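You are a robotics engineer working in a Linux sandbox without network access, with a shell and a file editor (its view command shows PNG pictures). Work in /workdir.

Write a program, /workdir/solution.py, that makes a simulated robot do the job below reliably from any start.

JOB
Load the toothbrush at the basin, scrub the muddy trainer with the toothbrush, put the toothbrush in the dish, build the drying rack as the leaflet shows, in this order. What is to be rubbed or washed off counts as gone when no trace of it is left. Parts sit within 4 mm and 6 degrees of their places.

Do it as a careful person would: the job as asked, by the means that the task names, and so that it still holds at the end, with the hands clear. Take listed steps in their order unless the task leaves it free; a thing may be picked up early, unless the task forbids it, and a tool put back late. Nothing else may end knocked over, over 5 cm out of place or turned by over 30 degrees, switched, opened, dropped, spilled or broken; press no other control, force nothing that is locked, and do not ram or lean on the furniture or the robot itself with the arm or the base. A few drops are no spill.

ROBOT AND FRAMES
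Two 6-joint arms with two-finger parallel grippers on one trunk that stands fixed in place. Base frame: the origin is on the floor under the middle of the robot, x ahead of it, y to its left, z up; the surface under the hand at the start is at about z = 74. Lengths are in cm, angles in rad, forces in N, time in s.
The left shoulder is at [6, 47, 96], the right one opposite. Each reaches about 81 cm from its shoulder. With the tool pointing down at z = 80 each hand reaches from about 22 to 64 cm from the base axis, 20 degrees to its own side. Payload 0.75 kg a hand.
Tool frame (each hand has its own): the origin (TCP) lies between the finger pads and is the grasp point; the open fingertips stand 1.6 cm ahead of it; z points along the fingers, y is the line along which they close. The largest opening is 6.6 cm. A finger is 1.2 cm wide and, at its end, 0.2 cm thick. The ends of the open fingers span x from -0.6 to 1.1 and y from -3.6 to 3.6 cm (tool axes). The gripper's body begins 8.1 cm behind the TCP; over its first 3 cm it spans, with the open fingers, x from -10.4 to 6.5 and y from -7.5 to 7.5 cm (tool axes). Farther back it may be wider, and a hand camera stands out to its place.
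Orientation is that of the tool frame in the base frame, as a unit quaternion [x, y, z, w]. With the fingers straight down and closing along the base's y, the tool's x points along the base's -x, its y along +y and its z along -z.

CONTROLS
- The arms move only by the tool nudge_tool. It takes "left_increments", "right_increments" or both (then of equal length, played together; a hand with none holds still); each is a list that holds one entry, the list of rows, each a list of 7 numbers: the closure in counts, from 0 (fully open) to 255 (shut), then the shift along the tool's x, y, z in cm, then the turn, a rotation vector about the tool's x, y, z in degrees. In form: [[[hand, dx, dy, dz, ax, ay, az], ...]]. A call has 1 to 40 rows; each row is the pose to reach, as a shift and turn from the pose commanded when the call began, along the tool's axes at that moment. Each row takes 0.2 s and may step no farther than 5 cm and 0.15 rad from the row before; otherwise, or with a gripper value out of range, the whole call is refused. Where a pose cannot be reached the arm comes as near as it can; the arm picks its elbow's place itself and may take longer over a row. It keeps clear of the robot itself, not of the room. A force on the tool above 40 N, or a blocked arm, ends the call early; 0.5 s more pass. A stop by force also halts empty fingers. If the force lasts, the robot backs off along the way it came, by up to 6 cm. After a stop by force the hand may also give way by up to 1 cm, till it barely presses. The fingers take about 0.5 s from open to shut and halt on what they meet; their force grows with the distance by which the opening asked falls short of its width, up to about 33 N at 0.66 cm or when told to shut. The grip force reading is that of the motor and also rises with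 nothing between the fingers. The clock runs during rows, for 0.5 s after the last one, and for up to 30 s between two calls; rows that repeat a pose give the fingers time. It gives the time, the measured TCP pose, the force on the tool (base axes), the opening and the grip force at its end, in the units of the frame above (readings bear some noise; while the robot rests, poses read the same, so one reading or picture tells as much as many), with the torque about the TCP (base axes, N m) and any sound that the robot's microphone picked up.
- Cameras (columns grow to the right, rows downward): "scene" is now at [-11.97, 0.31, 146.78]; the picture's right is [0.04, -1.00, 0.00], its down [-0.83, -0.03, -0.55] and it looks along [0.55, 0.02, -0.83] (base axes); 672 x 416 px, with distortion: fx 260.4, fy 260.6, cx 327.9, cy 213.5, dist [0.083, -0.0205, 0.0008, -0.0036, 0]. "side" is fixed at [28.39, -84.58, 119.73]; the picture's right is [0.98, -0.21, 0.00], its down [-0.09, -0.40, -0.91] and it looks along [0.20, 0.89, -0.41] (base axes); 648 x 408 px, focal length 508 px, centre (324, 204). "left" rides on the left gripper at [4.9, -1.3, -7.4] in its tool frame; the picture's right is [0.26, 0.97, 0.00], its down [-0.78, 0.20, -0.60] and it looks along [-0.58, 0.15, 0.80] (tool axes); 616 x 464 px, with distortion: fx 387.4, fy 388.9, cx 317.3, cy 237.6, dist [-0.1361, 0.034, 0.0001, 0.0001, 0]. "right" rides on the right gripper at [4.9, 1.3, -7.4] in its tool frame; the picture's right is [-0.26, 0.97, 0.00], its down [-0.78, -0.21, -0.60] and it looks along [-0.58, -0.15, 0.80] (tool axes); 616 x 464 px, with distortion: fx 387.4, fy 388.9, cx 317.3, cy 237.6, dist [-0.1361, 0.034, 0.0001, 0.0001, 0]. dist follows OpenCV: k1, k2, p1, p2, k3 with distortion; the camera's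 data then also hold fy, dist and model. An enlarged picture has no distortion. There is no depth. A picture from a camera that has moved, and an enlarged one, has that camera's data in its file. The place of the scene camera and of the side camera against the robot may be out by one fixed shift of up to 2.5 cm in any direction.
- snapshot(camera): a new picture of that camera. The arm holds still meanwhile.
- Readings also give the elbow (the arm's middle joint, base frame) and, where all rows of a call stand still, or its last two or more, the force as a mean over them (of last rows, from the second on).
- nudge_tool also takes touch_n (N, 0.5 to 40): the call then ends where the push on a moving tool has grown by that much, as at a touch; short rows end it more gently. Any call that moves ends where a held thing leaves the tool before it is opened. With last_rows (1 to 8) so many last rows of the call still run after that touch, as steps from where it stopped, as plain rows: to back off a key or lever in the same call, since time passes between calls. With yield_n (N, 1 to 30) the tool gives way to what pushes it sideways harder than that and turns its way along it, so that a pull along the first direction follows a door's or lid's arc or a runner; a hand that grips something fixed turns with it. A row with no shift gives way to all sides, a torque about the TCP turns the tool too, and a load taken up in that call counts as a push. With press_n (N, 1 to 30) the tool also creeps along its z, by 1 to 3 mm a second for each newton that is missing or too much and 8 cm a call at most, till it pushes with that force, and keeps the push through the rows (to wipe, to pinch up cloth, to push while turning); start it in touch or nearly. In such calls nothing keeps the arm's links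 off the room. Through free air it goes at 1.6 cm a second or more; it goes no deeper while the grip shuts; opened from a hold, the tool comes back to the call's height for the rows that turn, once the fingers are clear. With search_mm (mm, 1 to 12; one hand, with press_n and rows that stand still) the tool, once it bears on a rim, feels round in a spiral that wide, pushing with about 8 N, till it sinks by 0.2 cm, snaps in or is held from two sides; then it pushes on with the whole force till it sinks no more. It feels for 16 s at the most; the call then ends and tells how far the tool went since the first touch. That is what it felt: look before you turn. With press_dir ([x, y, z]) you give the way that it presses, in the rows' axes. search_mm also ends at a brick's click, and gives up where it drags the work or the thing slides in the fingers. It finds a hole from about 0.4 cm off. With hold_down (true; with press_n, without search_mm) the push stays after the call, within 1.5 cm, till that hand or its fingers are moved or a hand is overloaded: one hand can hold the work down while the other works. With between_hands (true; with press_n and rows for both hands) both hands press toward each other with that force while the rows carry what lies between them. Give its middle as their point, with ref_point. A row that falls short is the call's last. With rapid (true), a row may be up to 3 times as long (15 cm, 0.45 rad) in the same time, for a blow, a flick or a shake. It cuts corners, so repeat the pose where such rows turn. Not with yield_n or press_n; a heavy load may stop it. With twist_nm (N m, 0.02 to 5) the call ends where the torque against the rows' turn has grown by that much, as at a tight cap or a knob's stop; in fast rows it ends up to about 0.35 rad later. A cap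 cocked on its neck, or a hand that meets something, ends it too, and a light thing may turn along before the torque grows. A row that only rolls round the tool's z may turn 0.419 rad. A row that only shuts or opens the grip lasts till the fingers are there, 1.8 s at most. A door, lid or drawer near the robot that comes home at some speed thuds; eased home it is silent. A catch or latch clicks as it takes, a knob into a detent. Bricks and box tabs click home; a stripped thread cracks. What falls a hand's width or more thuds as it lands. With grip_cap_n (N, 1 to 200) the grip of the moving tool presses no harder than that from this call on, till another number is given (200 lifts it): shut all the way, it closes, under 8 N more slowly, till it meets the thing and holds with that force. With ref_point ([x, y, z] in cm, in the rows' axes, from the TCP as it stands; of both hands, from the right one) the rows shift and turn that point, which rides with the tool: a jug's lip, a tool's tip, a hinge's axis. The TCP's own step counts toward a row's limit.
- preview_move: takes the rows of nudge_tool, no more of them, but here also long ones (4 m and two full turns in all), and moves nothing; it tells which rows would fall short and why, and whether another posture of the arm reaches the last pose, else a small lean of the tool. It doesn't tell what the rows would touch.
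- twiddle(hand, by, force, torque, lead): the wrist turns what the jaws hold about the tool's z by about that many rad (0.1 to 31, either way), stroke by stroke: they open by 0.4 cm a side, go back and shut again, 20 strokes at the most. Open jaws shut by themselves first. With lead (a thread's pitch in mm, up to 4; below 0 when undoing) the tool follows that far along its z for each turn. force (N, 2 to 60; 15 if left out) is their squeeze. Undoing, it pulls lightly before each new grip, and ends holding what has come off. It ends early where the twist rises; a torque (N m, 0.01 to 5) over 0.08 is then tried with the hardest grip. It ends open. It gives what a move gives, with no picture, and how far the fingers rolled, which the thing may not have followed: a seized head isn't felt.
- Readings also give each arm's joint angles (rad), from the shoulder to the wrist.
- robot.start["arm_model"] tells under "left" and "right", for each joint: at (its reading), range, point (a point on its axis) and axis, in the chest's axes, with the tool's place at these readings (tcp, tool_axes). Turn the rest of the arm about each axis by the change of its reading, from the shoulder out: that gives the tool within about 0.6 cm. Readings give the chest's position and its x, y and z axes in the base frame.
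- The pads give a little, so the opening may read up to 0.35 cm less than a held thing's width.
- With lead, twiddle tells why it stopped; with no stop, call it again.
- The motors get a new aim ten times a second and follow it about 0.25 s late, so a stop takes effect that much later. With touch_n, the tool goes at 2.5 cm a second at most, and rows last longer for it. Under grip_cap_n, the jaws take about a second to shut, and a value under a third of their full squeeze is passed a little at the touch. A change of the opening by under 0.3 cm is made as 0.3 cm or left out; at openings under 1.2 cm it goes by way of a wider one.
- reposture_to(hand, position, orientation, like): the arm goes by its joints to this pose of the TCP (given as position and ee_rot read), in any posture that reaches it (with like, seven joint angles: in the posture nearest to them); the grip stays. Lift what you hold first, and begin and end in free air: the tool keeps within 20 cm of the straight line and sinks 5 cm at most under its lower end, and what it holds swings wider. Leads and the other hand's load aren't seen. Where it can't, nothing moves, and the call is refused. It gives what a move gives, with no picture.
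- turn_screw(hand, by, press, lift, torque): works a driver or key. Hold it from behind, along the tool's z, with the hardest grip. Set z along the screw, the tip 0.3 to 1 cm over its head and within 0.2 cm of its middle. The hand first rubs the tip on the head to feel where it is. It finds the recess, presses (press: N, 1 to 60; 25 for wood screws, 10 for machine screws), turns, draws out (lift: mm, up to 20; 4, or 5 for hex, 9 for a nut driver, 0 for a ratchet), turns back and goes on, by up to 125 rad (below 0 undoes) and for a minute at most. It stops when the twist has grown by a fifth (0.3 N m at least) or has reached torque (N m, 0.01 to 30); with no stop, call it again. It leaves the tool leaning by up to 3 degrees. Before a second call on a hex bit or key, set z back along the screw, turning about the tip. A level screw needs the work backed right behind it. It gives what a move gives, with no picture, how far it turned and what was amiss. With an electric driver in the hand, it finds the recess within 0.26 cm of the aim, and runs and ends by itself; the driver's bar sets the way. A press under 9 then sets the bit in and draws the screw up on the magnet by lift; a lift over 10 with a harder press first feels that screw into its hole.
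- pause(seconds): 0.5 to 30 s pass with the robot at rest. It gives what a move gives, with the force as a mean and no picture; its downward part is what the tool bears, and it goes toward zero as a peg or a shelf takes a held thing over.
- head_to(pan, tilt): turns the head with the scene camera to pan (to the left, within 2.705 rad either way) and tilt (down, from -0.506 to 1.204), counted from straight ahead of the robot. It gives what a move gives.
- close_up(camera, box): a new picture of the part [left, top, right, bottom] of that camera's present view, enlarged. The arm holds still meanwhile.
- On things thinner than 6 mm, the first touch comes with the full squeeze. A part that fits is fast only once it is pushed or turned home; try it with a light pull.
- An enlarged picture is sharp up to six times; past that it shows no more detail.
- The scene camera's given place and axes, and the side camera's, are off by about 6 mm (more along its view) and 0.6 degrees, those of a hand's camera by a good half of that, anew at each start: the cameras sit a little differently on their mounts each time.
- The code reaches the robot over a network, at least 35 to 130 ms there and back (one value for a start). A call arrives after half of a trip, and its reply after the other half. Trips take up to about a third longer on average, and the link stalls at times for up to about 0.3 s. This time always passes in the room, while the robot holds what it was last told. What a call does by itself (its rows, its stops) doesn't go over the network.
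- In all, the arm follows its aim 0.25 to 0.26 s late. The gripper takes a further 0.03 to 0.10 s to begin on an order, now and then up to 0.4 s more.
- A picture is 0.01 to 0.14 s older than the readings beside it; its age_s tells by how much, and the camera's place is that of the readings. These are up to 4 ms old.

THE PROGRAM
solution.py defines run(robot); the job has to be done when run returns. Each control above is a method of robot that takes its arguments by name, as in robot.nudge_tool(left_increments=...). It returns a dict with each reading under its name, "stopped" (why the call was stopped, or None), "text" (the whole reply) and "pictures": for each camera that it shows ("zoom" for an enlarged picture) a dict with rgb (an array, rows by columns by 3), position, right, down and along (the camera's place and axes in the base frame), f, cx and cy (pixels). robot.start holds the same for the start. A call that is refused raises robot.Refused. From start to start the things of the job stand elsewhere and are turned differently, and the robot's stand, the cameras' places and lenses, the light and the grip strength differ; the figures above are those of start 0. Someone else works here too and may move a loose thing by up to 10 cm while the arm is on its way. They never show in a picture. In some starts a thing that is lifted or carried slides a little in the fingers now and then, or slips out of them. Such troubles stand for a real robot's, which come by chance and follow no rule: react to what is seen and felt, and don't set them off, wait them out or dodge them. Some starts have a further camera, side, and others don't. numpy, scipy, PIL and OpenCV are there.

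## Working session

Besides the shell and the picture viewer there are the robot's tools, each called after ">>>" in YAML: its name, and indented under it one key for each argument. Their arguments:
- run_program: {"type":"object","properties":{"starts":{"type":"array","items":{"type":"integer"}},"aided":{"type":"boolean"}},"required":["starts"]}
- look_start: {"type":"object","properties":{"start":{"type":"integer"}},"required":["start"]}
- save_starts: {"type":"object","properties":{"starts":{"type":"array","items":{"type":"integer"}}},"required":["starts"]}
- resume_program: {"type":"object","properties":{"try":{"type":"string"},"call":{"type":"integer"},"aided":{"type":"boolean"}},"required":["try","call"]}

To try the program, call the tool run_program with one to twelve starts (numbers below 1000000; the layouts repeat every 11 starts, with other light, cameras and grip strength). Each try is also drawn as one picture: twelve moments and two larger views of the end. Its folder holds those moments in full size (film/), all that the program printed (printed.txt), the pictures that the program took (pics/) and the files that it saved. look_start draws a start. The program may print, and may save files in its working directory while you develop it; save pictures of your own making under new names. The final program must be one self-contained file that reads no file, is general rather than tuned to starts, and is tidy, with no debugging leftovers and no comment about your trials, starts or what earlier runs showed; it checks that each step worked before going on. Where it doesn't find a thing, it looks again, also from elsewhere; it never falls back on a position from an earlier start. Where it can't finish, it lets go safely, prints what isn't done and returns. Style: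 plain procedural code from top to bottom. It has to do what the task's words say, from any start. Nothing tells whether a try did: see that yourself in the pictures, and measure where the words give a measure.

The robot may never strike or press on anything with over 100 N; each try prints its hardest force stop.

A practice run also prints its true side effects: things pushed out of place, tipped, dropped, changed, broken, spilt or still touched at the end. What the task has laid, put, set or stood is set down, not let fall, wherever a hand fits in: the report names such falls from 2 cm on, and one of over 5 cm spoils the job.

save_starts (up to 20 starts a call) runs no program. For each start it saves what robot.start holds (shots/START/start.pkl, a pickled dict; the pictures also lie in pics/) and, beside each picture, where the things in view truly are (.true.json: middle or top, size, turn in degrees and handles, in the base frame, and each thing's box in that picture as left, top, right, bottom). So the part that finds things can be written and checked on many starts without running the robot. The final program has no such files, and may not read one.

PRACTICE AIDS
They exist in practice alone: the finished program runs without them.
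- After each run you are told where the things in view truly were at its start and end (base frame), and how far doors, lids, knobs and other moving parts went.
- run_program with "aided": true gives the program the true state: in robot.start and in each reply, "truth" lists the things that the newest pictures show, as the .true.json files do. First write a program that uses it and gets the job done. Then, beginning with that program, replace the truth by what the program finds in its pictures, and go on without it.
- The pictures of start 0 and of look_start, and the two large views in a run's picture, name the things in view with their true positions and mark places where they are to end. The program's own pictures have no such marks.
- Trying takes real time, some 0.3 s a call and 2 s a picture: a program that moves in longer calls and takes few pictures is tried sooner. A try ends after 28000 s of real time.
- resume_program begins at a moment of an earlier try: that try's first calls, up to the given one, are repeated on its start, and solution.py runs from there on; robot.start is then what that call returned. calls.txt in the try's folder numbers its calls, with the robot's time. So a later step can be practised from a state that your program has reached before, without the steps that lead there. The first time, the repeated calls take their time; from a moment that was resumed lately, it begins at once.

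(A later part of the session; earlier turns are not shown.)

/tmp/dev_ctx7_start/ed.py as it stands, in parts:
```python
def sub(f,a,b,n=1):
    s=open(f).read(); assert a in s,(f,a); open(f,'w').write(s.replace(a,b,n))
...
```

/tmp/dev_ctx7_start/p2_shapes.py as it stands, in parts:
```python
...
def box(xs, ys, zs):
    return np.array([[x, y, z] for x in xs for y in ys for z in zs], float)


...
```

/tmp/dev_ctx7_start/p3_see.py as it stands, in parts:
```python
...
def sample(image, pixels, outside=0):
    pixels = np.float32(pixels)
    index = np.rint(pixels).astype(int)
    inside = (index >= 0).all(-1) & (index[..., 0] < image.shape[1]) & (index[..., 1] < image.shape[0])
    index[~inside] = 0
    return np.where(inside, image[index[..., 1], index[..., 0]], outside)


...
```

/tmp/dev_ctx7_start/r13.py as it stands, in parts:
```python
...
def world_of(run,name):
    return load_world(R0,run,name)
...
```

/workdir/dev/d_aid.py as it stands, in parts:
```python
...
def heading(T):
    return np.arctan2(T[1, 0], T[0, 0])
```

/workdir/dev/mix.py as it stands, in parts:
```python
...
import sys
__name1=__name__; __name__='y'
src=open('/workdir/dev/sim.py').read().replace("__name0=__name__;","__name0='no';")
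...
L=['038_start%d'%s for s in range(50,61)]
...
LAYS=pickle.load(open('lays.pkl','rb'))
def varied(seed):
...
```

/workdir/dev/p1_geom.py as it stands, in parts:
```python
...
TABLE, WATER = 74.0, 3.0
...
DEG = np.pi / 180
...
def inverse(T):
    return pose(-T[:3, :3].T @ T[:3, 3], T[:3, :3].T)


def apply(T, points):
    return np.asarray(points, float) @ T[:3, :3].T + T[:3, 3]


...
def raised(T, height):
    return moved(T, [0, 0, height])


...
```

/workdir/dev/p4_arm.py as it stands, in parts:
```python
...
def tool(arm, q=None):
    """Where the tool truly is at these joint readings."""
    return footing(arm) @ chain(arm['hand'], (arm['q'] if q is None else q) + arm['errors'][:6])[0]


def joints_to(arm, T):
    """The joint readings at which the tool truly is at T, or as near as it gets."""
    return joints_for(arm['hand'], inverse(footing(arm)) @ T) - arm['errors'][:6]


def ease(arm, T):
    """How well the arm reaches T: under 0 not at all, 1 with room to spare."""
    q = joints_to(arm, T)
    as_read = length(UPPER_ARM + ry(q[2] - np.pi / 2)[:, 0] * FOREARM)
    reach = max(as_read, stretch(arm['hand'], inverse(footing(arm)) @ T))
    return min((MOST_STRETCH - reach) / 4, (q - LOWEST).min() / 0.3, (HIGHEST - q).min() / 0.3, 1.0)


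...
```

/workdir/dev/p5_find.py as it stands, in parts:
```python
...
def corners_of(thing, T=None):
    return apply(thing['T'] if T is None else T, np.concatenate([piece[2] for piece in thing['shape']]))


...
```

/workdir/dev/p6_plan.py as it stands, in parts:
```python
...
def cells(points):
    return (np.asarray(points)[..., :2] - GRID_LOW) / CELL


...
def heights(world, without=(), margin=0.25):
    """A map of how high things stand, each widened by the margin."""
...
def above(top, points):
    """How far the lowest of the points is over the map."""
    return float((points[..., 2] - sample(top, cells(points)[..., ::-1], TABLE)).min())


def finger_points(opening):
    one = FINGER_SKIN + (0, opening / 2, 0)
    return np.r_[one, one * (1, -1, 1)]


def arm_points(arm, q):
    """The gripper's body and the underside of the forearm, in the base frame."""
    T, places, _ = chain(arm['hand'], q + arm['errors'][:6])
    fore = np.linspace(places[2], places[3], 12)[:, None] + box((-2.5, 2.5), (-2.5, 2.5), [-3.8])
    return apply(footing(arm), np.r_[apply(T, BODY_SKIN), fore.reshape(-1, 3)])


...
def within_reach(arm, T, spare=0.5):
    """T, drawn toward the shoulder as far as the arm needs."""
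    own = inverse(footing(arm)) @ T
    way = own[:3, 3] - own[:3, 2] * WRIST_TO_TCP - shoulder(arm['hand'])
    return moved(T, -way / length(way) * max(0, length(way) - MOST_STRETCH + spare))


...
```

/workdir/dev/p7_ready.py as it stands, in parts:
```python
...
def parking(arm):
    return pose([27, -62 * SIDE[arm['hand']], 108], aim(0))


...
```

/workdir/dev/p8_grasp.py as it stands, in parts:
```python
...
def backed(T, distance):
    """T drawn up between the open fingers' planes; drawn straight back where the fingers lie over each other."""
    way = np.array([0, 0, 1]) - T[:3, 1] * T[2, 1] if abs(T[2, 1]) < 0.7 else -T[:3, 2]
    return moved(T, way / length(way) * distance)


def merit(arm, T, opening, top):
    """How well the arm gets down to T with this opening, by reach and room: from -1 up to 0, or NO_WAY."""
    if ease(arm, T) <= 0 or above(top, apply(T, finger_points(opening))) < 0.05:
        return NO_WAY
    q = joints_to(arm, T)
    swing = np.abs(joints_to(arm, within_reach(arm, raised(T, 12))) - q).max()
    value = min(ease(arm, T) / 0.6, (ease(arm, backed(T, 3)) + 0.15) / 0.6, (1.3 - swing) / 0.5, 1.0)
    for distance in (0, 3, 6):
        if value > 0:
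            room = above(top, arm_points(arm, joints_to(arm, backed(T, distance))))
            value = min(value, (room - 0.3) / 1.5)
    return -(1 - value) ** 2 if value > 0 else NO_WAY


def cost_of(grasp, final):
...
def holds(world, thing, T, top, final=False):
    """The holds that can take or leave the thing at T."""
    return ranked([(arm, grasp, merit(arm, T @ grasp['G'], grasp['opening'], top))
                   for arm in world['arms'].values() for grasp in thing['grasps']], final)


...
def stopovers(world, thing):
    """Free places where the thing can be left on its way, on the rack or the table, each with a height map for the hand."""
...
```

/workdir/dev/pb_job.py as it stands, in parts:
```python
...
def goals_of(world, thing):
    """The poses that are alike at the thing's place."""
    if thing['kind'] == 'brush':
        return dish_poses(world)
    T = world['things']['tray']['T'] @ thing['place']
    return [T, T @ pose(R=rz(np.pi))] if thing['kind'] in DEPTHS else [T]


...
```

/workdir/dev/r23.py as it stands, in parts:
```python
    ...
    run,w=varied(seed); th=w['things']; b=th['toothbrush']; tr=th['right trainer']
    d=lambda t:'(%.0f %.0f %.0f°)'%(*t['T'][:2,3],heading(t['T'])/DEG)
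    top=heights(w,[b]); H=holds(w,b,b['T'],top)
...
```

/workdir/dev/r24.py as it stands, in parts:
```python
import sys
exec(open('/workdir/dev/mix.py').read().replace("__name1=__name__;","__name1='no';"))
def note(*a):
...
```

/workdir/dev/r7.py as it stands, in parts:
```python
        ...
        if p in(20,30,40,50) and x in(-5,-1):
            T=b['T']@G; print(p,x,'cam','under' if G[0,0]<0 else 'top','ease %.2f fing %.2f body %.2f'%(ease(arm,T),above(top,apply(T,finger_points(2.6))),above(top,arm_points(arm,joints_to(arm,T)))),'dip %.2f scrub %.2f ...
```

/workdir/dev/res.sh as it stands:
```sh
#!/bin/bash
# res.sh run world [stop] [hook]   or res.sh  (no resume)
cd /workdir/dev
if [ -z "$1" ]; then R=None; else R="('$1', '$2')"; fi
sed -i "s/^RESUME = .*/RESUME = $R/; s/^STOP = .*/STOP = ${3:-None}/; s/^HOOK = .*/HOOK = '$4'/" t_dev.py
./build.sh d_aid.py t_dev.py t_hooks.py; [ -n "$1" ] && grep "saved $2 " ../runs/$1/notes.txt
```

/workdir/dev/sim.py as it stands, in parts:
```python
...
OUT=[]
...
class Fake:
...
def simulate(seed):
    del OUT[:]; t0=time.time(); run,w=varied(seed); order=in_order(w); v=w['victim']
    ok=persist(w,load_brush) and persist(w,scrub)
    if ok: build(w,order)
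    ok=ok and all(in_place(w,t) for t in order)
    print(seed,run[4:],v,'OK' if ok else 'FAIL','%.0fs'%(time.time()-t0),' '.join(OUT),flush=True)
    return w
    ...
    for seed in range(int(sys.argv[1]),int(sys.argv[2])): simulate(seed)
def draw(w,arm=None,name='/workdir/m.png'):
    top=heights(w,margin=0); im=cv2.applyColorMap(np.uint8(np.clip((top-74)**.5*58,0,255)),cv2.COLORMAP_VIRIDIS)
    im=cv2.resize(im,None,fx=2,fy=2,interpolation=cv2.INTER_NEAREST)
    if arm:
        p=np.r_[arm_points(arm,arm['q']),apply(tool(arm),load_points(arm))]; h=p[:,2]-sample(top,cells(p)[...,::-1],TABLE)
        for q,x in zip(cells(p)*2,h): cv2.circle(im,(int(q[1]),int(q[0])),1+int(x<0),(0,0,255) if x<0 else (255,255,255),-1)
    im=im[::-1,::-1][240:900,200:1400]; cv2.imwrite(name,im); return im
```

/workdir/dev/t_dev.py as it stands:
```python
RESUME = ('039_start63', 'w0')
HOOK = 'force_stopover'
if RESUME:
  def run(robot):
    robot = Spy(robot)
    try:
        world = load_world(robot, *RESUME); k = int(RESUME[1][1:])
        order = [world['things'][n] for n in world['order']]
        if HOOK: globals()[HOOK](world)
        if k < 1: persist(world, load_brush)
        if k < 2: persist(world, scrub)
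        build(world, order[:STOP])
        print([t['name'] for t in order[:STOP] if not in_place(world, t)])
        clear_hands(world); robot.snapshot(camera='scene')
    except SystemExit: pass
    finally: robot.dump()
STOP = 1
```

View /workdir/runs/041_start63/film.png

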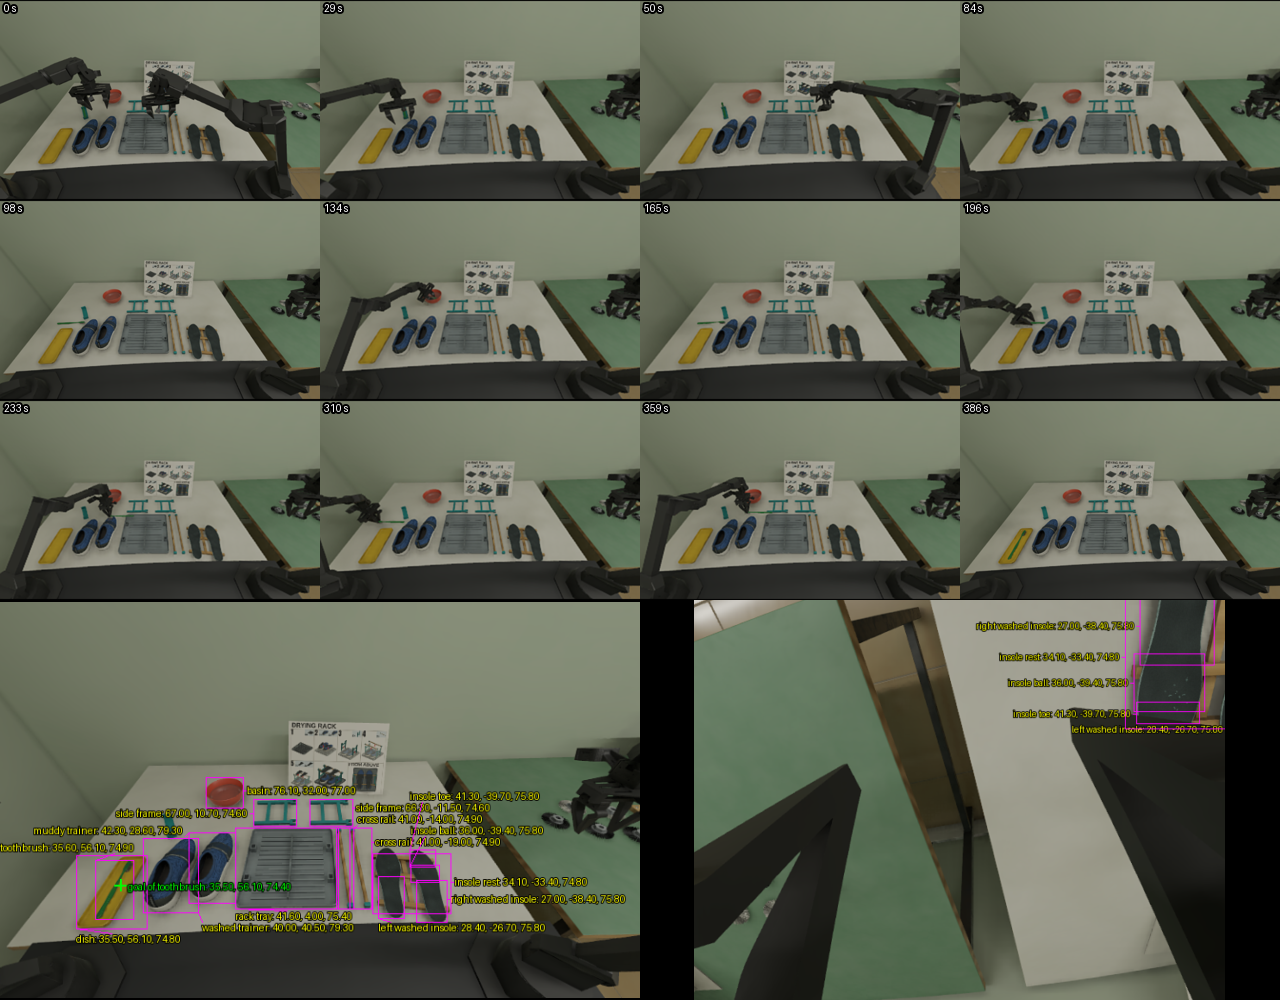

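```bash
cd /workdir/dev; ./res.sh; cat r13.py | head -30; (timeout 550 python3 mix.py 53 78 56 > /tmp/a.txt 2>&1 &) ; timeout 550 python3 mix.py 84 91 101 > /tmp/b.txt 2>&1; sleep 20; cut -c1-600 /tmp/a.txt /tmp/b.txt
```

```text
2144 ../solution.py
exec(open('/workdir/dev/replay.py').read())
class R0: log=[0]
def world_of(run,name):
    return load_world(R0,run,name)
if __name__=='__main__':
  for run in ('027_start13','027_start14'):
    w=world_of(run,'w6'); th=w['things']['frame2']; goals=goals_of(w,th)
    print(run, th['T'][:3,3], [a['errors']*np.r_[[57]*6,1,1,1,57,57] for a in w['arms'].values()])
    top=heights(w,[th])
    here=holds(w,th,th['T'],top)
    for a,g,v in here[:12]: print(' here',a['hand'],g['G'][:3,3],g['G'][:3,2],g['final'],round(v,2))
    print(len(here))
    among=[(a,g) for a in w['arms'].values() for g in th['grasps'] if g['final']]
    for goal in goals:
        there=holds(w,th,goal,top,among); print('there',len(there),[(a['hand'],round(v,2)) for a,g,v in there[:4]])
    st=stopovers(w,th,goals[0]); print('stopovers',len(st))
    for T in st[::max(len(st)//12,1)]: print('   ',apply(T,[0,0,8.25]),T[:2,2])
53 start59  FAIL 21s d-1.7 tt-1.7 d-inf tt-1.2 d-0.3 tt-0.3 rt-0.8 rt-0.1 lt-0.2 ff1-0.5 ff2-inf MISHAP no arm can bring the frame2 to its place
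78 start51 frame1 FAIL 22s d-0.8 tt-0.8 d-3.6 tt-3.6 LIMIT ['persist', 'scrub', 'stroke'] LIMIT ['persist', 'scrub', 'stroke'] LIMIT ['persist', 'scrub', 'stroke'] tt-0.3 rt-0.8 rt-0.1 lt-0.3 ff1-0.5 ff2-inf MISHAP no arm can bring the frame2 to its place
56 start51  FAIL 15s d-1.1 tt-1.1 d-inf tt-inf MISHAP no arm can bring the toothbrush to the trainer
84 start57  FAIL 14s d-inf tt-inf MISHAP no arm can bring the toothbrush to the basin
91 start53 left trainer OK 29s d-0.2 tt-0.2 d-0.6 tt-0.6 rt-0.5 lt-0.0 MISHAP moved by [ 3. -6.] lt-0.0 ff1-0.0 ff2-1.1 ff2-0.0 rr2-1.2 BODY -7.6 ['pick', 'pick', 'glide'] BODY -6.9 ['pick', 'pick', 'glide'] BODY -4.6 ['bring', 'fit_in', 'travel'] rr1-0.0 li-0.0 ri-0.0
101 start52 frame2 OK 28s d-0.4 tt-0.4 d-1.8 tt-1.8 LIMIT ['persist', 'scrub', 'stroke'] rt-0.7 rt-0.0 lt-0.3 ff1-0.2 ff2-1.6 ff2-0.0 rr2-1.2 rr1-0.0 li-0.0 ri-0.0
```

```bash
cd /workdir/dev; cat > r25.py <<'EOF'
import sys
exec(open('/workdir/dev/mix.py').read().replace("__name1=__name__;","__name1='no';"))
ims=[]
for seed in map(int,sys.argv[1:]):
    run,w=varied(seed); th=w['things']
    print(seed,{n:'(%.0f %.0f %.0f°)'%(*corners_of(t).mean(0)[:2],heading(t['T'])/DEG) for n,t in th.items()})
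    print('   ',[a['errors']*np.r_[[57]*6,1,1,1,57,57] for a in w['arms'].values()])
    ims.append(cv2.resize(draw(w),None,fx=.5,fy=.5))
while len(ims)%2: ims.append(ims[0]*0)
cv2.imwrite('/workdir/m.png',np.vstack([np.hstack(ims[i:i+2]) for i in range(0,len(ims),2)]))
print('real trays',[tuple(P['tray'][:2,3].round(1)) for P in LAYS])
print('real basins',[tuple(P['basin'][:2,3].round(1)) for P in LAYS])
EOF
python3 r25.py 53 78 56 84 91 101
```

```text
53 {'tray': '(42 -4 2°)', 'basin': '(79 28 13°)', 'dish': '(35 44 13°)', 'toothbrush': '(69 42 20°)', 'left trainer': '(48 32 -8°)', 'right trainer': '(43 20 -2°)', 'frame1': '(69 -21 -7°)', 'frame2': '(69 -0 -7°)', 'rail1': '(46 -31 -83°)', 'rail2': '(41 -23 -83°)', 'left insole': '(42 -39 -3°)', 'right insole': '(42 -51 -3°)'}
    [array([-0.05,  0.03, -0.86,  1.17, -3.21, -4.24, -1.28,  0.71, -0.54,  0.27,  0.  ]), array([-0.88,  0.19, -0.21,  3.52,  2.21,  0.17,  0.81,  0.82, -0.04, -0.23,  0.02])]
78 {'tray': '(42 -8 -3°)', 'basin': '(79 23 2°)', 'dish': '(43 44 -2°)', 'toothbrush': '(69 40 22°)', 'left trainer': '(41 34 -4°)', 'right trainer': '(41 17 -1°)', 'frame1': '(67 -22 -2°)', 'frame2': '(69 -2 -4°)', 'rail1': '(42 -35 -92°)', 'rail2': '(41 -25 -96°)', 'left insole': '(53 -44 11°)', 'right insole': '(55 -55 11°)'}
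    [array([-0.98,  0.29, -0.21,  3.63, -1.22,  1.91, -0.34,  0.38, -0.29, -0.41, -0.34]), array([-0.78, -0.16, -0.47,  1.19, -3.62, -4.22, -1.93,  1.28, -0.51,  0.14,  0.06])]
56 {'tray': '(43 -8 -0°)', 'basin': '(77 19 -11°)', 'dish': '(44 41 2°)', 'toothbrush': '(70 35 -17°)', 'left trainer': '(42 28 -0°)', 'right trainer': '(43 16 -1°)', 'frame1': '(69 -27 2°)', 'frame2': '(71 -2 -8°)', 'rail1': '(41 -35 -98°)', 'rail2': '(38 -26 -94°)', 'left insole': '(51 -46 -34°)', 'right insole': '(45 -55 -34°)'}
    [array([ 1.01, -0.17, -0.14, -3.77, -0.28, -1.27, -0.54,  0.15, -0.35, -0.01,  0.1 ]), array([ 0.23,  0.38,  0.41,  0.28, -1.07,  1.61,  0.06,  1.81, -0.11,  0.17, -0.6 ])]
84 {'tray': '(42 -10 1°)', 'basin': '(81 23 3°)', 'dish': '(37 38 -10°)', 'toothbrush': '(67 32 -13°)', 'left trainer': '(48 25 -9°)', 'right trainer': '(40 13 -0°)', 'frame1': '(68 -26 -10°)', 'frame2': '(69 -4 -3°)', 'rail1': '(40 -34 -96°)', 'rail2': '(38 -29 -96°)', 'left insole': '(50 -48 -29°)', 'right insole': '(45 -57 -29°)'}
    [array([ 0.06,  0.12,  0.04,  1.76,  1.7 , -2.22,  0.9 ,  1.14, -0.29, -0.55, -0.19]), array([-0.59,  0.56,  0.84,  3.32,  1.36,  1.88,  1.03, -1.6 , -0.02,  0.5 , -0.84])]
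91 {'tray': '(34 -8 0°)', 'basin': '(65 21 4°)', 'dish': '(32 40 9°)', 'toothbrush': '(62 38 -7°)', 'left trainer': '(33 27 -1°)', 'right trainer': '(35 16 -1°)', 'frame1': '(59 -24 -3°)', 'frame2': '(62 -2 -3°)', 'rail1': '(40 -32 -97°)', 'rail2': '(35 -25 -88°)', 'left insole': '(45 -44 7°)', 'right insole': '(46 -55 7°)'}
    [array([-0.01,  0.09,  0.13, -1.4 ,  2.35,  1.74,  0.55, -1.35, -0.18, -0.04, -0.25]), array([ 0.23,  0.38,  0.41,  0.28, -1.07,  1.61,  0.06,  1.81, -0.11,  0.17, -0.6 ])]
101 {'tray': '(42 -9 2°)', 'basin': '(71 22 -4°)', 'dish': '(36 46 -1°)', 'toothbrush': '(63 37 -22°)', 'left trainer': '(42 32 -1°)', 'right trainer': '(39 16 1°)', 'frame1': '(67 -28 -2°)', 'frame2': '(67 -3 2°)', 'rail1': '(40 -33 -90°)', 'rail2': '(42 -28 -85°)', 'left insole': '(56 -45 7°)', 'right insole': '(57 -56 6°)'}
    [array([ 0.89,  0.29,  0.62, -1.99,  2.04, -1.46,  1.23,  1.01, -0.17,  0.36, -0.55]), array([-0.42, -0.37, -0.12,  1.59, -0.83,  2.19, -0.34, -0.16, -0.36,  0.26,  0.2 ])]
real trays [(np.float64(39.6), np.float64(7.1)), (np.float64(34.7), np.float64(-0.8)), (np.float64(41.6), np.float64(4.4)), (np.float64(36.9), np.float64(-1.0)), (np.float64(36.1), np.float64(-0.5)), (np.float64(33.9), np.float64(12.1)), (np.float64(40.0), np.float64(-1.2)), (np.float64(42.3), np.float64(3.7)), (np.float64(42.9), np.float64(4.5)), (np.float64(35.5), np.float64(5.6)), (np.float64(35.1), np.float64(-10.3))]
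real basins [(np.float64(77.5), np.float64(33.1)), (np.float64(72.8), np.float64(28.4)), (np.float64(75.9), np.float64(32.6)), (np.float64(62.8), np.float64(28.8)), (np.float64(64.7), np.float64(30.6)), (np.float64(67.2), np.float64(42.0)), (np.float64(71.9), np.float64(29.5)), (np.float64(65.4), np.float64(28.8)), (np.float64(74.8), np.float64(34.3)), (np.float64(70.9), np.float64(37.4)), (np.float64(72.6), np.float64(21.4))]
```

View /workdir/m.png

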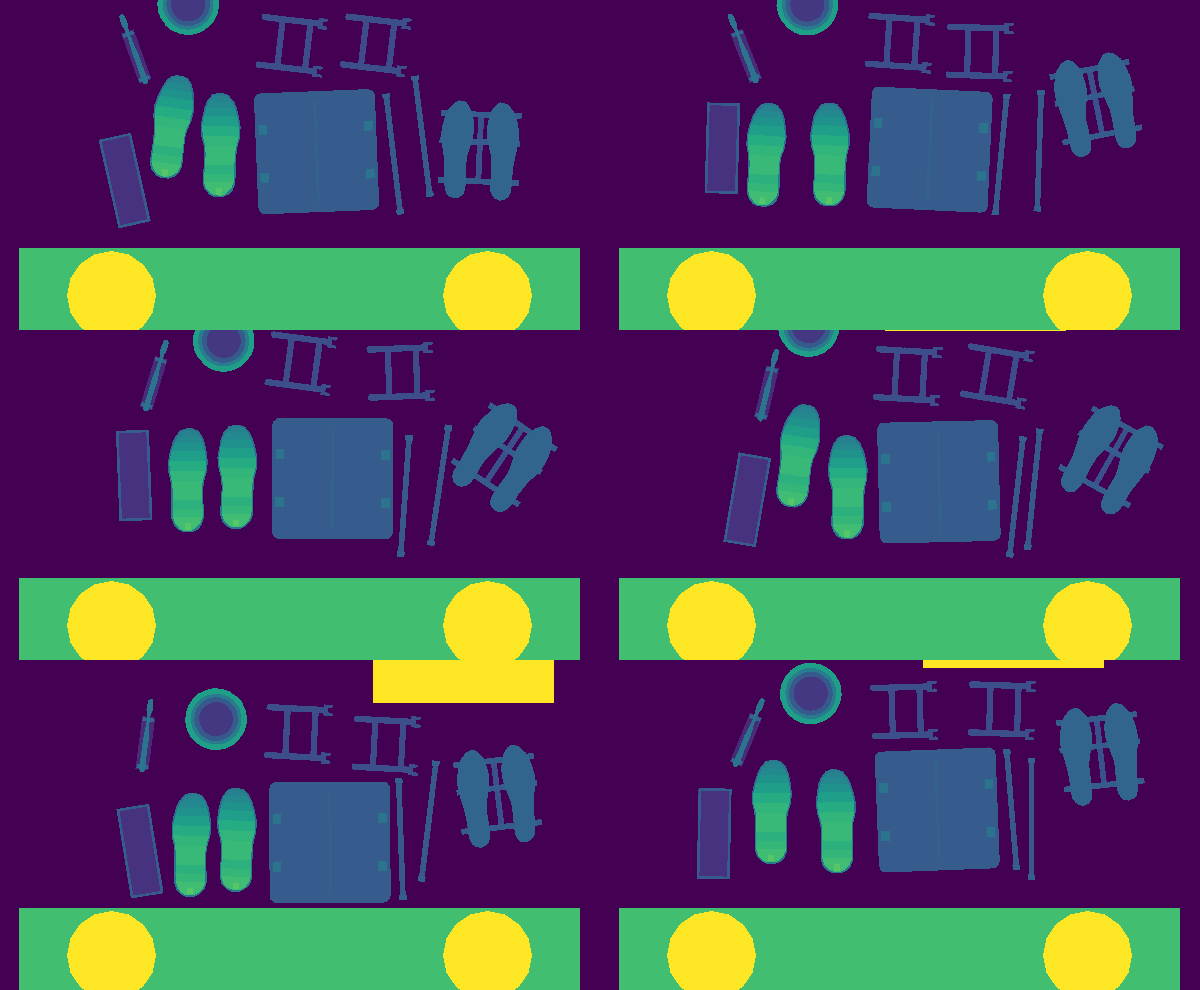

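```bash
cd /workdir/dev; cat > r26.py <<'EOF'
import sys
exec(open('/workdir/dev/mix.py').read().replace("__name1=__name__;","__name1='no';"))
for seed in map(int,sys.argv[1:]):
    w=simulate(seed); th=w['things']['frame2']; goals=goals_of(w,th); top=heights(w,[th])
    here=holds(w,th,th['T'],top); print(len(here))
    for a,g,v in here[:8]: print(' here',a['hand'],g['place'],g['G'][:3,2],round(v,2))
    E=sorted([(ease(a,th['T']@g['G']),a['hand'],i) for a in w['arms'].values() for i,g in enumerate(th['grasps'])])[::-1]
    for e,h,i in E[:10]:
        a=w['arms'][h]; g=th['grasps'][i]; T=th['T']@g['G']; q=joints_to(a,T)
        print('  ease %.2f'%e,h,g['place'],T[:3,2],'fing',round(above(top,apply(T,finger_points(g['opening']))),2),'swing',round(np.abs(joints_to(a, within_reach(a, raised(T, 12))) - q).max(),2),'back',round(ease(a,backed(T,3)),2),'room',[round(above(top, arm_points(a, joints_to(a, backed(T, d)))),1) for d in (0,3,6)])
    for goal in goals:
        there=holds(w,th,goal,top,True); print('there',len(there),[(a['hand'],round(v,2)) for a,g,v in there[:4]])
    print('stopovers',len(stopovers(w,th)))
EOF
python3 r26.py 53 78
```

```text
53 start59  FAIL 20s d-1.7 tt-1.7 d-inf tt-1.2 d-0.3 tt-0.3 rt-0.8 rt-0.1 lt-0.2 ff1-0.5 ff2-inf MISHAP no arm can bring the frame2 to its place
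0
  ease 0.40 right [-6.   0.  15.2] [ 0.46  0.71 -0.53] fing -3.44 swing 0.52 back 0.52 room [-6.9, -6.1, -3.1]
  ease 0.39 right [-6.   0.  15.2] [ 0.43  0.48 -0.76] fing -1.64 swing 0.22 back 0.59 room [-3.1, -0.2, 2.6]
  ease 0.34 right [-6.   0.  15.2] [ 0.43  0.48 -0.76] fing -1.86 swing 0.22 back 0.61 room [-3.4, -0.5, -3.3]
  ease 0.34 right [-6.   0.  15.2] [ 0.46  0.66 -0.6 ] fing -2.98 swing 0.56 back 0.32 room [-6.8, -3.9, -3.5]
  ease 0.33 right [-6.   0.  15.2] [ 0.46  0.66 -0.6 ] fing -3.19 swing 0.54 back 0.31 room [-6.7, -4.8, -2.9]
  ease 0.33 right [-6.   0.  15.2] [ 0.44  0.55 -0.71] fing -2.29 swing 0.29 back 0.37 room [-3.1, -2.1, -3.5]
  ease 0.32 right [-6.   0.  15.2] [ 0.43  0.42 -0.8 ] fing -1.23 swing 0.23 back 0.58 room [-1.0, 1.4, 3.5]
  ease 0.31 right [-6.   0.  15.2] [ 0.44  0.55 -0.71] fing -2.07 swing 0.3 back 0.36 room [-3.3, -1.8, 1.5]
  ease 0.30 right [-6.   0.  15.2] [ 0.46  0.71 -0.53] fing -3.66 swing 0.51 back 0.49 room [-8.4, -6.0, -4.2]
  ease 0.28 right [-6.   0.  15.2] [ 0.43  0.42 -0.8 ] fing -1.45 swing 0.23 back 0.54 room [-1.3, 1.5, -2.0]
there 926 [('left', -0.0), ('left', -0.0), ('left', -0.0), ('left', -0.0)]
there 154 [('right', np.float64(-0.04)), ('right', -0.24), ('right', -0.0), ('right', -0.06)]
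stopovers 273
78 start51 frame1 FAIL 21s d-0.8 tt-0.8 d-3.6 tt-3.6 LIMIT ['persist', 'scrub', 'stroke'] LIMIT ['persist', 'scrub', 'stroke'] LIMIT ['persist', 'scrub', 'stroke'] tt-0.3 rt-0.8 rt-0.1 lt-0.3 ff1-0.5 ff2-inf MISHAP no arm can bring the frame2 to its place
0
  ease 0.19 right [-6.   0.  15.2] [ 0.42  0.63 -0.66] fing -1.35 swing 0.32 back 0.47 room [-2.6, -0.5, 1.2]
  ease 0.18 right [-6.   0.  15.2] [ 0.42  0.68 -0.6 ] fing -2.1 swing 0.37 back 0.46 room [-5.2, -1.0, -0.0]
  ease 0.18 right [-6.   0.  15.2] [ 0.42  0.57 -0.71] fing -0.83 swing 0.24 back 0.46 room [-1.0, 0.7, 2.9]
  ease 0.15 right [-6.   0.  15.2] [ 0.43  0.73 -0.53] fing -2.63 swing 0.37 back 0.42 room [-6.4, -2.3, -0.1]
  ease 0.13 right [-6.   0.  15.2] [ 0.41  0.5  -0.76] fing -0.09 swing 0.21 back 0.42 room [-2.0, 0.8, 3.6]
  ease 0.12 right [-6.   0.  15.2] [ 0.42  0.63 -0.66] fing -0.26 swing 0.31 back 0.4 room [-2.3, -0.9, 1.4]
  ease 0.12 right [-6.   0.  15.2] [ 0.42  0.57 -0.71] fing -0.01 swing 0.23 back 0.4 room [-1.7, 0.5, 2.6]
  ease 0.10 right [-6.   0.  15.2] [ 0.42  0.68 -0.6 ] fing -0.56 swing 0.35 back 0.38 room [-4.1, -1.3, 0.1]
  ease 0.08 right [-6.   0.  15.2] [ 0.41  0.5  -0.76] fing 0.09 swing 0.21 back 0.37 room [-2.3, 0.5, 3.9]
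  ease 0.05 right [-6.   0.  15.2] [ 0.41  0.44 -0.8 ] fing 0.09 swing 0.23 back 0.34 room [-0.7, 2.2, 3.9]
there 877 [('left', -0.0), ('left', -0.0), ('left', -0.0), ('left', -0.0)]
there 156 [('right', np.float64(-0.01)), ('right', -0.24), ('right', -0.0), ('right', np.float64(-0.03))]
stopovers 322
```

```bash
cd /workdir/dev; cat > r27.py <<'EOF'
import sys
exec(open('/workdir/dev/mix.py').read().replace("__name1=__name__;","__name1='no';"))
sim_follow=follow; ims=[]
def follow(world,arm,path,pace=2.5,learn=True):
    n=len(OUT); sim_follow(world,arm,path,pace,learn)
    if any('BODY' in o for o in OUT[n:]):
        top=heights(world,[arm['held']],0)
        lows=[above(top,arm_points(arm,q)) for q in path]; q=path[int(np.argmin(lows))]
        p=arm_points(arm,q); h=p[:,2]-sample(top,cells(p)[...,::-1],TABLE)
        print(OUT[n:],np.round(lows,1),'n',(h<0).sum(),p[h<0][:3],apply(inverse(tool(arm,q)),p[h<0][:3]), world['grasp_']['place'], tool(arm,q)[:3,2])
        a=dict(arm,q=q); ims.append(draw(world,a))
simulate(int(sys.argv[1]))
cv2.imwrite('/workdir/m.png',ims[0])
EOF
python3 r27.py 91; sed -n '/^def hand_shape/,/^def /p' p2_shapes.py
```

```text
["BODY -7.6 ['pick', 'glide', 'follow']"] [ 5.4  4.7 -7.6] n 1 [[ 41.6  -21.34  83.22]] [[ 2.43  5.63 -5.5 ]] [0 7 0] [-0.26  0.25 -0.93]
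["BODY -6.9 ['pick', 'glide', 'follow']"] [-6.9 -6.2 -5.6] n 1 [[ 41.6  -21.34  83.88]] [[ 2.43  5.63 -5.5 ]] [0 7 0] [-0.26  0.25 -0.93]
["BODY -4.6 ['fit_in', 'travel', 'follow']"] [-4.6 -3.6 -2.6 -1.6 -0.6  0.4  1.4  2.4  3.4  4.4  5.4  6.4  7.4  8.4  9.4 10.4 11.4 12.4 13.4 14.4 15.4 15.4 28.5 28.6 28.6 28.6 28.5 28.4 15.8 15.7 16.6 13.5 13.5 13.4 13.4 14.4 13.1 13.1 14.1
 14.1 13.9 12.7 12.7 13.8 12.8 12.5 12.5 15.3 14.9 13.5 13.5 13.7 13.7 16.7 16.8 16.  15.  14.1 13.1 12.2] n 1 [[ 41.6  -21.34  86.22]] [[ 2.43  5.63 -5.5 ]] [0 7 0] [-0.26  0.25 -0.93]
91 start53 left trainer OK 29s d-0.2 tt-0.2 d-0.6 tt-0.6 rt-0.5 lt-0.0 MISHAP moved by [ 3. -6.] lt-0.0 ff1-0.0 ff2-1.1 ff2-0.0 rr2-1.2 BODY -7.6 ['pick', 'glide', 'follow'] BODY -6.9 ['pick', 'glide', 'follow'] BODY -4.6 ['fit_in', 'travel', 'follow'] rr1-0.0 li-0.0 ri-0.0
def hand_shape():
    """The gripper behind its fingers: slide, finger roots, motor, bracket and camera."""
    return [(2, HIDING, piece) for piece in (
        box((-3.2, 3.2), (-7.5, 7.5), (-10.8, -8.1)), box((-2.8, 2.8), (-6.5, 6.5), (-8.1, -5.5)),
        box((-3.8, 3.8), (-3.5, 3.5), (-23.5, -10.8)), box((-11, 0), (-2.5, 2.5), (-15, -9)),
        box((3, 6.6), (-2.4, 2.4), (-9.8, -6.8)))]
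```

View /workdir/m.png

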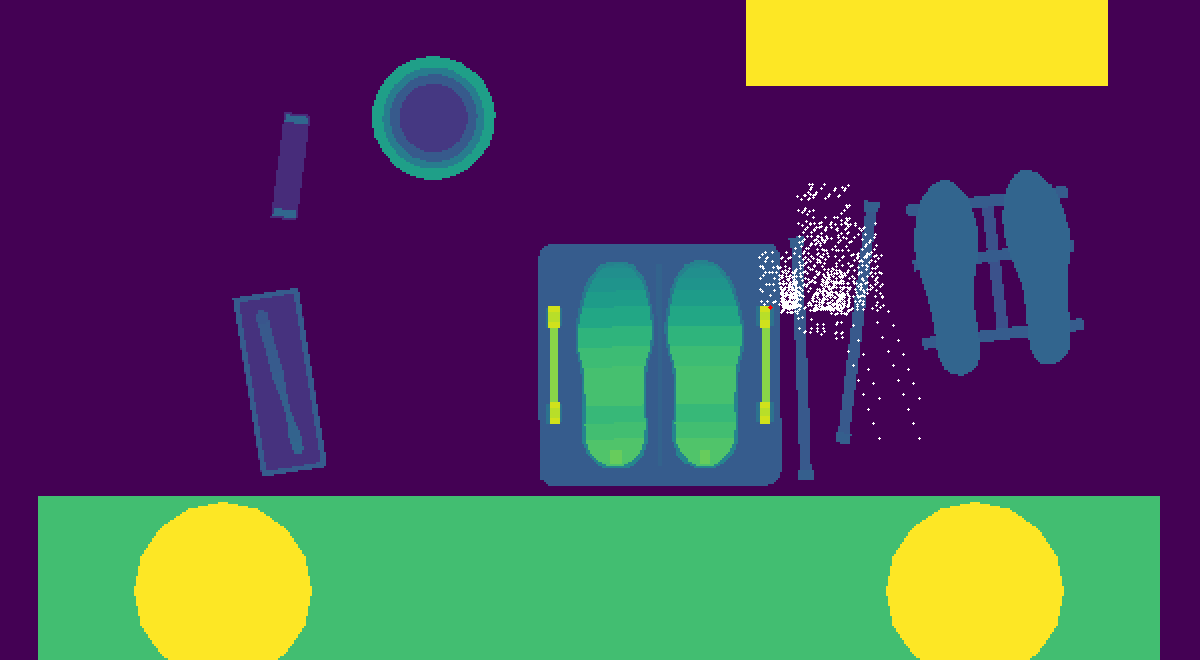

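```bash
cd /workdir/dev; cat ed.py; cat > r28.py <<'EOF'
"""planner on the real layouts; reports the hand's least sideways room"""
import sys
exec(open('/workdir/dev/mix.py').read().replace("__name1=__name__;","__name1='no';"))
sim_follow=follow
def follow(world,arm,path,pace=2.5,learn=True):
    sim_follow(world,arm,path,pace,learn)
    for m in (0.25,0.5,0.75,1.0):
        top=heights(world,[arm['held']],m)
        if above(top,arm_points(arm,path[-1]))<0:
            s='NEAR%.2f'%m
            if not OUT or OUT[-1]!=s: OUT.append(s)
            break
def varied(seed):
    R=np.random.default_rng(seed); run=L[seed%11]; w=world_of(run,'w0'); w['robot']=Fake(); w['rng']=R; w['victim']=''
    for a in w['arms'].values(): a['q']=joints_to(a,parking(a)); a['order']=a['q']
    return run,w
for seed in range(int(sys.argv[1]),int(sys.argv[2])): simulate(seed)
EOF
(python3 r28.py 0 6 > /tmp/a.txt 2>&1 &); python3 r28.py 6 11 > /tmp/b.txt 2>&1; sleep 45; cat /tmp/a.txt /tmp/b.txt
```

```text
def sub(f,a,b,n=1):
    s=open(f).read(); assert a in s,(f,a); open(f,'w').write(s.replace(a,b,n))
def swap(f,start,end,new):
    s=open(f).read(); a=s.index(start); b=s.index(end,a) if end else len(s); open(f,'w').write(s[:a]+new+s[b:])
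0 start50  OK 35s d-0.4 tt-0.4 d-0.3 tt-0.3 rt-0.0 lt-0.0 ff2-1.6 ff2-0.2 ff1-0.9 ff1-0.0 rr2-0.5 rr1-0.1 li-0.8 li-0.0 ri-0.0
1 start51  OK 27s d-0.4 tt-0.4 d-0.2 tt-0.2 rt-0.0 lt-0.0 ff2-0.1 ff1-0.8 ff1-0.0 rr2-0.7 NEAR0.75 NEAR0.50 rr1-0.0 li-0.3 ri-0.0
2 start52  OK 28s d-0.5 tt-0.5 d-0.4 tt-0.4 rt-0.0 lt-0.0 ff1-0.8 ff2-1.0 ff2-0.0 rr2-0.9 NEAR0.50 NEAR0.25 rr1-0.0 li-0.8 li-0.1 ri-0.2
3 start53  OK 26s d-0.1 tt-0.1 d-0.2 tt-0.2 rt-0.0 lt-0.0 ff1-0.1 ff2-1.0 ff2-0.0 rr2-0.4 NEAR0.75 NEAR1.00 rr1-0.0 li-0.8 li-0.0 ri-0.0
4 start54  OK 26s d-0.1 tt-0.1 d-1.3 tt-1.3 tt-0.3 rt-0.0 lt-0.0 ff2-0.2 ff1-1.0 ff1-0.0 rr2-0.8 NEAR0.50 rr1-0.0 li-0.2 ri-0.0
5 start55  OK 35s d-0.2 tt-0.2 d-0.2 tt-0.2 rt-0.0 lt-0.0 ff1-1.2 ff1-0.0 ff2-0.7 ff2-0.0 rr2-0.5 rr1-0.1 li-0.8 li-0.0 ri-0.5
6 start56  OK 30s d-0.4 tt-0.4 d-0.4 tt-0.4 rt-0.0 lt-0.0 ff2-0.5 ff1-1.0 ff1-0.0 rr2-0.4 NEAR1.00 NEAR0.50 rr1-0.0 li-0.8 li-0.0 ri-0.0
7 start57  OK 31s d-0.2 tt-0.2 d-0.5 tt-0.5 NEAR1.00 NEAR0.50 rt-0.0 lt-0.0 ff1-1.2 ff1-0.2 ff2-1.2 ff2-0.0 rr2-0.5 NEAR0.50 NEAR0.75 rr1-0.0 li-0.9 li-0.1 ri-0.0
8 start58  OK 32s d-0.5 tt-0.5 d-0.8 tt-0.8 rt-0.0 lt-0.0 ff2-1.2 ff2-0.1 ff1-1.0 ff1-0.0 rr2-0.3 NEAR0.75 rr1-0.1 li-0.9 li-0.1 ri-0.2
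9 start59  OK 33s d-0.3 tt-0.3 d-0.2 tt-0.2 rt-0.0 lt-0.0 ff2-1.1 ff2-0.0 ff1-0.7 ff1-0.0 rr1-0.4 NEAR1.00 rr2-0.0 li-0.7 li-0.0 ri-0.0
10 start60  OK 33s d-0.7 tt-0.7 d-0.2 tt-0.2 rt-0.7 rt-0.0 lt-0.3 ff1-0.1 ff2-1.2 ff2-0.0 rr2-1.0 NEAR1.00 rr1-0.0 li-0.0 ri-0.0
```

```bash
cd /workdir/dev; python3 - <<'EOF'
from ed import *
sub('p8_grasp.py','''    for distance in (0, 3, 6):
        if value > 0:
            room = above(top, arm_points(arm, joints_to(arm, backed(T, distance))))
            value = min(value, (room - 0.3) / 1.5)
''','''    for distance in (0, 3, 6):
        if value > 0:
            room = above(top, arm_points(arm, joints_to(arm, backed(T, distance))))
            value = min(value, (room - 0.3) / 1.5)
    if value > 0.3 and above(top, arm_points(arm, q)[:, None] + box((-0.5, 0.5), (-0.5, 0.5), [0])) < 0:
        value = 0.3
''')
EOF
(python3 r28.py 0 6 > /tmp/a.txt 2>&1 &); python3 r28.py 6 11 > /tmp/b.txt 2>&1; sleep 45; cat /tmp/a.txt /tmp/b.txt
```

```text
0 start50  OK 34s d-0.4 tt-0.4 d-0.3 tt-0.3 rt-0.0 lt-0.0 ff2-1.6 ff2-0.2 ff1-0.9 ff1-0.0 rr2-0.5 rr1-0.1 li-0.8 li-0.0 ri-0.0
1 start51  OK 27s d-0.4 tt-0.4 d-0.2 tt-0.2 rt-0.0 lt-0.0 ff2-0.1 ff1-0.8 ff1-0.0 rr2-0.7 NEAR1.00 rr1-0.0 li-0.3 ri-0.0
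2 start52  OK 27s d-0.5 tt-0.5 d-0.4 tt-0.4 rt-0.0 lt-0.0 ff1-0.8 ff2-1.0 ff2-0.0 rr2-0.9 NEAR1.00 rr1-0.0 li-0.8 li-0.1 ri-0.2
3 start53  OK 25s d-0.1 tt-0.1 d-0.2 tt-0.2 rt-0.0 lt-0.0 ff1-0.1 ff2-1.0 ff2-0.0 rr2-0.9 NEAR0.75 NEAR1.00 rr1-0.0 li-0.8 li-0.0 ri-0.0
4 start54  OK 33s d-0.1 tt-0.1 d-1.3 tt-1.3 tt-0.3 rt-0.0 lt-0.0 ff2-0.2 ff1-1.0 ff1-0.0 rr2-1.2 rr1-0.0 li-0.2 ri-0.0
5 start55  OK 34s d-0.2 tt-0.2 d-0.2 tt-0.2 rt-0.0 lt-0.0 ff1-1.2 ff1-0.0 ff2-0.7 ff2-0.0 rr2-0.5 rr1-0.1 li-0.8 li-0.0 ri-0.5
6 start56  OK 29s d-0.4 tt-0.4 d-0.4 tt-0.4 rt-0.0 lt-0.0 ff2-0.5 ff1-1.0 ff1-0.0 rr2-0.9 rr1-0.0 li-0.8 li-0.0 ri-0.0
7 start57  OK 31s d-0.2 tt-0.2 d-0.7 tt-0.7 NEAR1.00 rt-0.0 lt-0.0 ff1-1.2 ff1-0.2 ff2-1.2 ff2-0.0 rr2-0.9 rr1-0.0 li-0.9 li-0.1 ri-0.0
8 start58  OK 29s d-0.5 tt-0.5 d-0.8 tt-0.8 rt-0.0 lt-0.0 ff2-1.2 ff2-0.1 ff1-1.0 ff1-0.0 rr2-0.4 rr1-0.1 li-0.9 li-0.1 ri-0.2
9 start59  OK 33s d-0.3 tt-0.3 d-0.2 tt-0.2 rt-0.0 lt-0.0 ff2-1.1 ff2-0.0 ff1-0.7 ff1-0.0 rr1-0.5 NEAR1.00 rr2-0.0 li-0.7 li-0.0 ri-0.0
10 start60  OK 34s d-0.7 tt-0.7 d-0.2 tt-0.2 rt-0.7 rt-0.0 lt-0.3 ff1-0.1 ff2-1.2 ff2-0.0 rr2-1.0 NEAR1.00 rr1-0.0 li-0.0 ri-0.0
```

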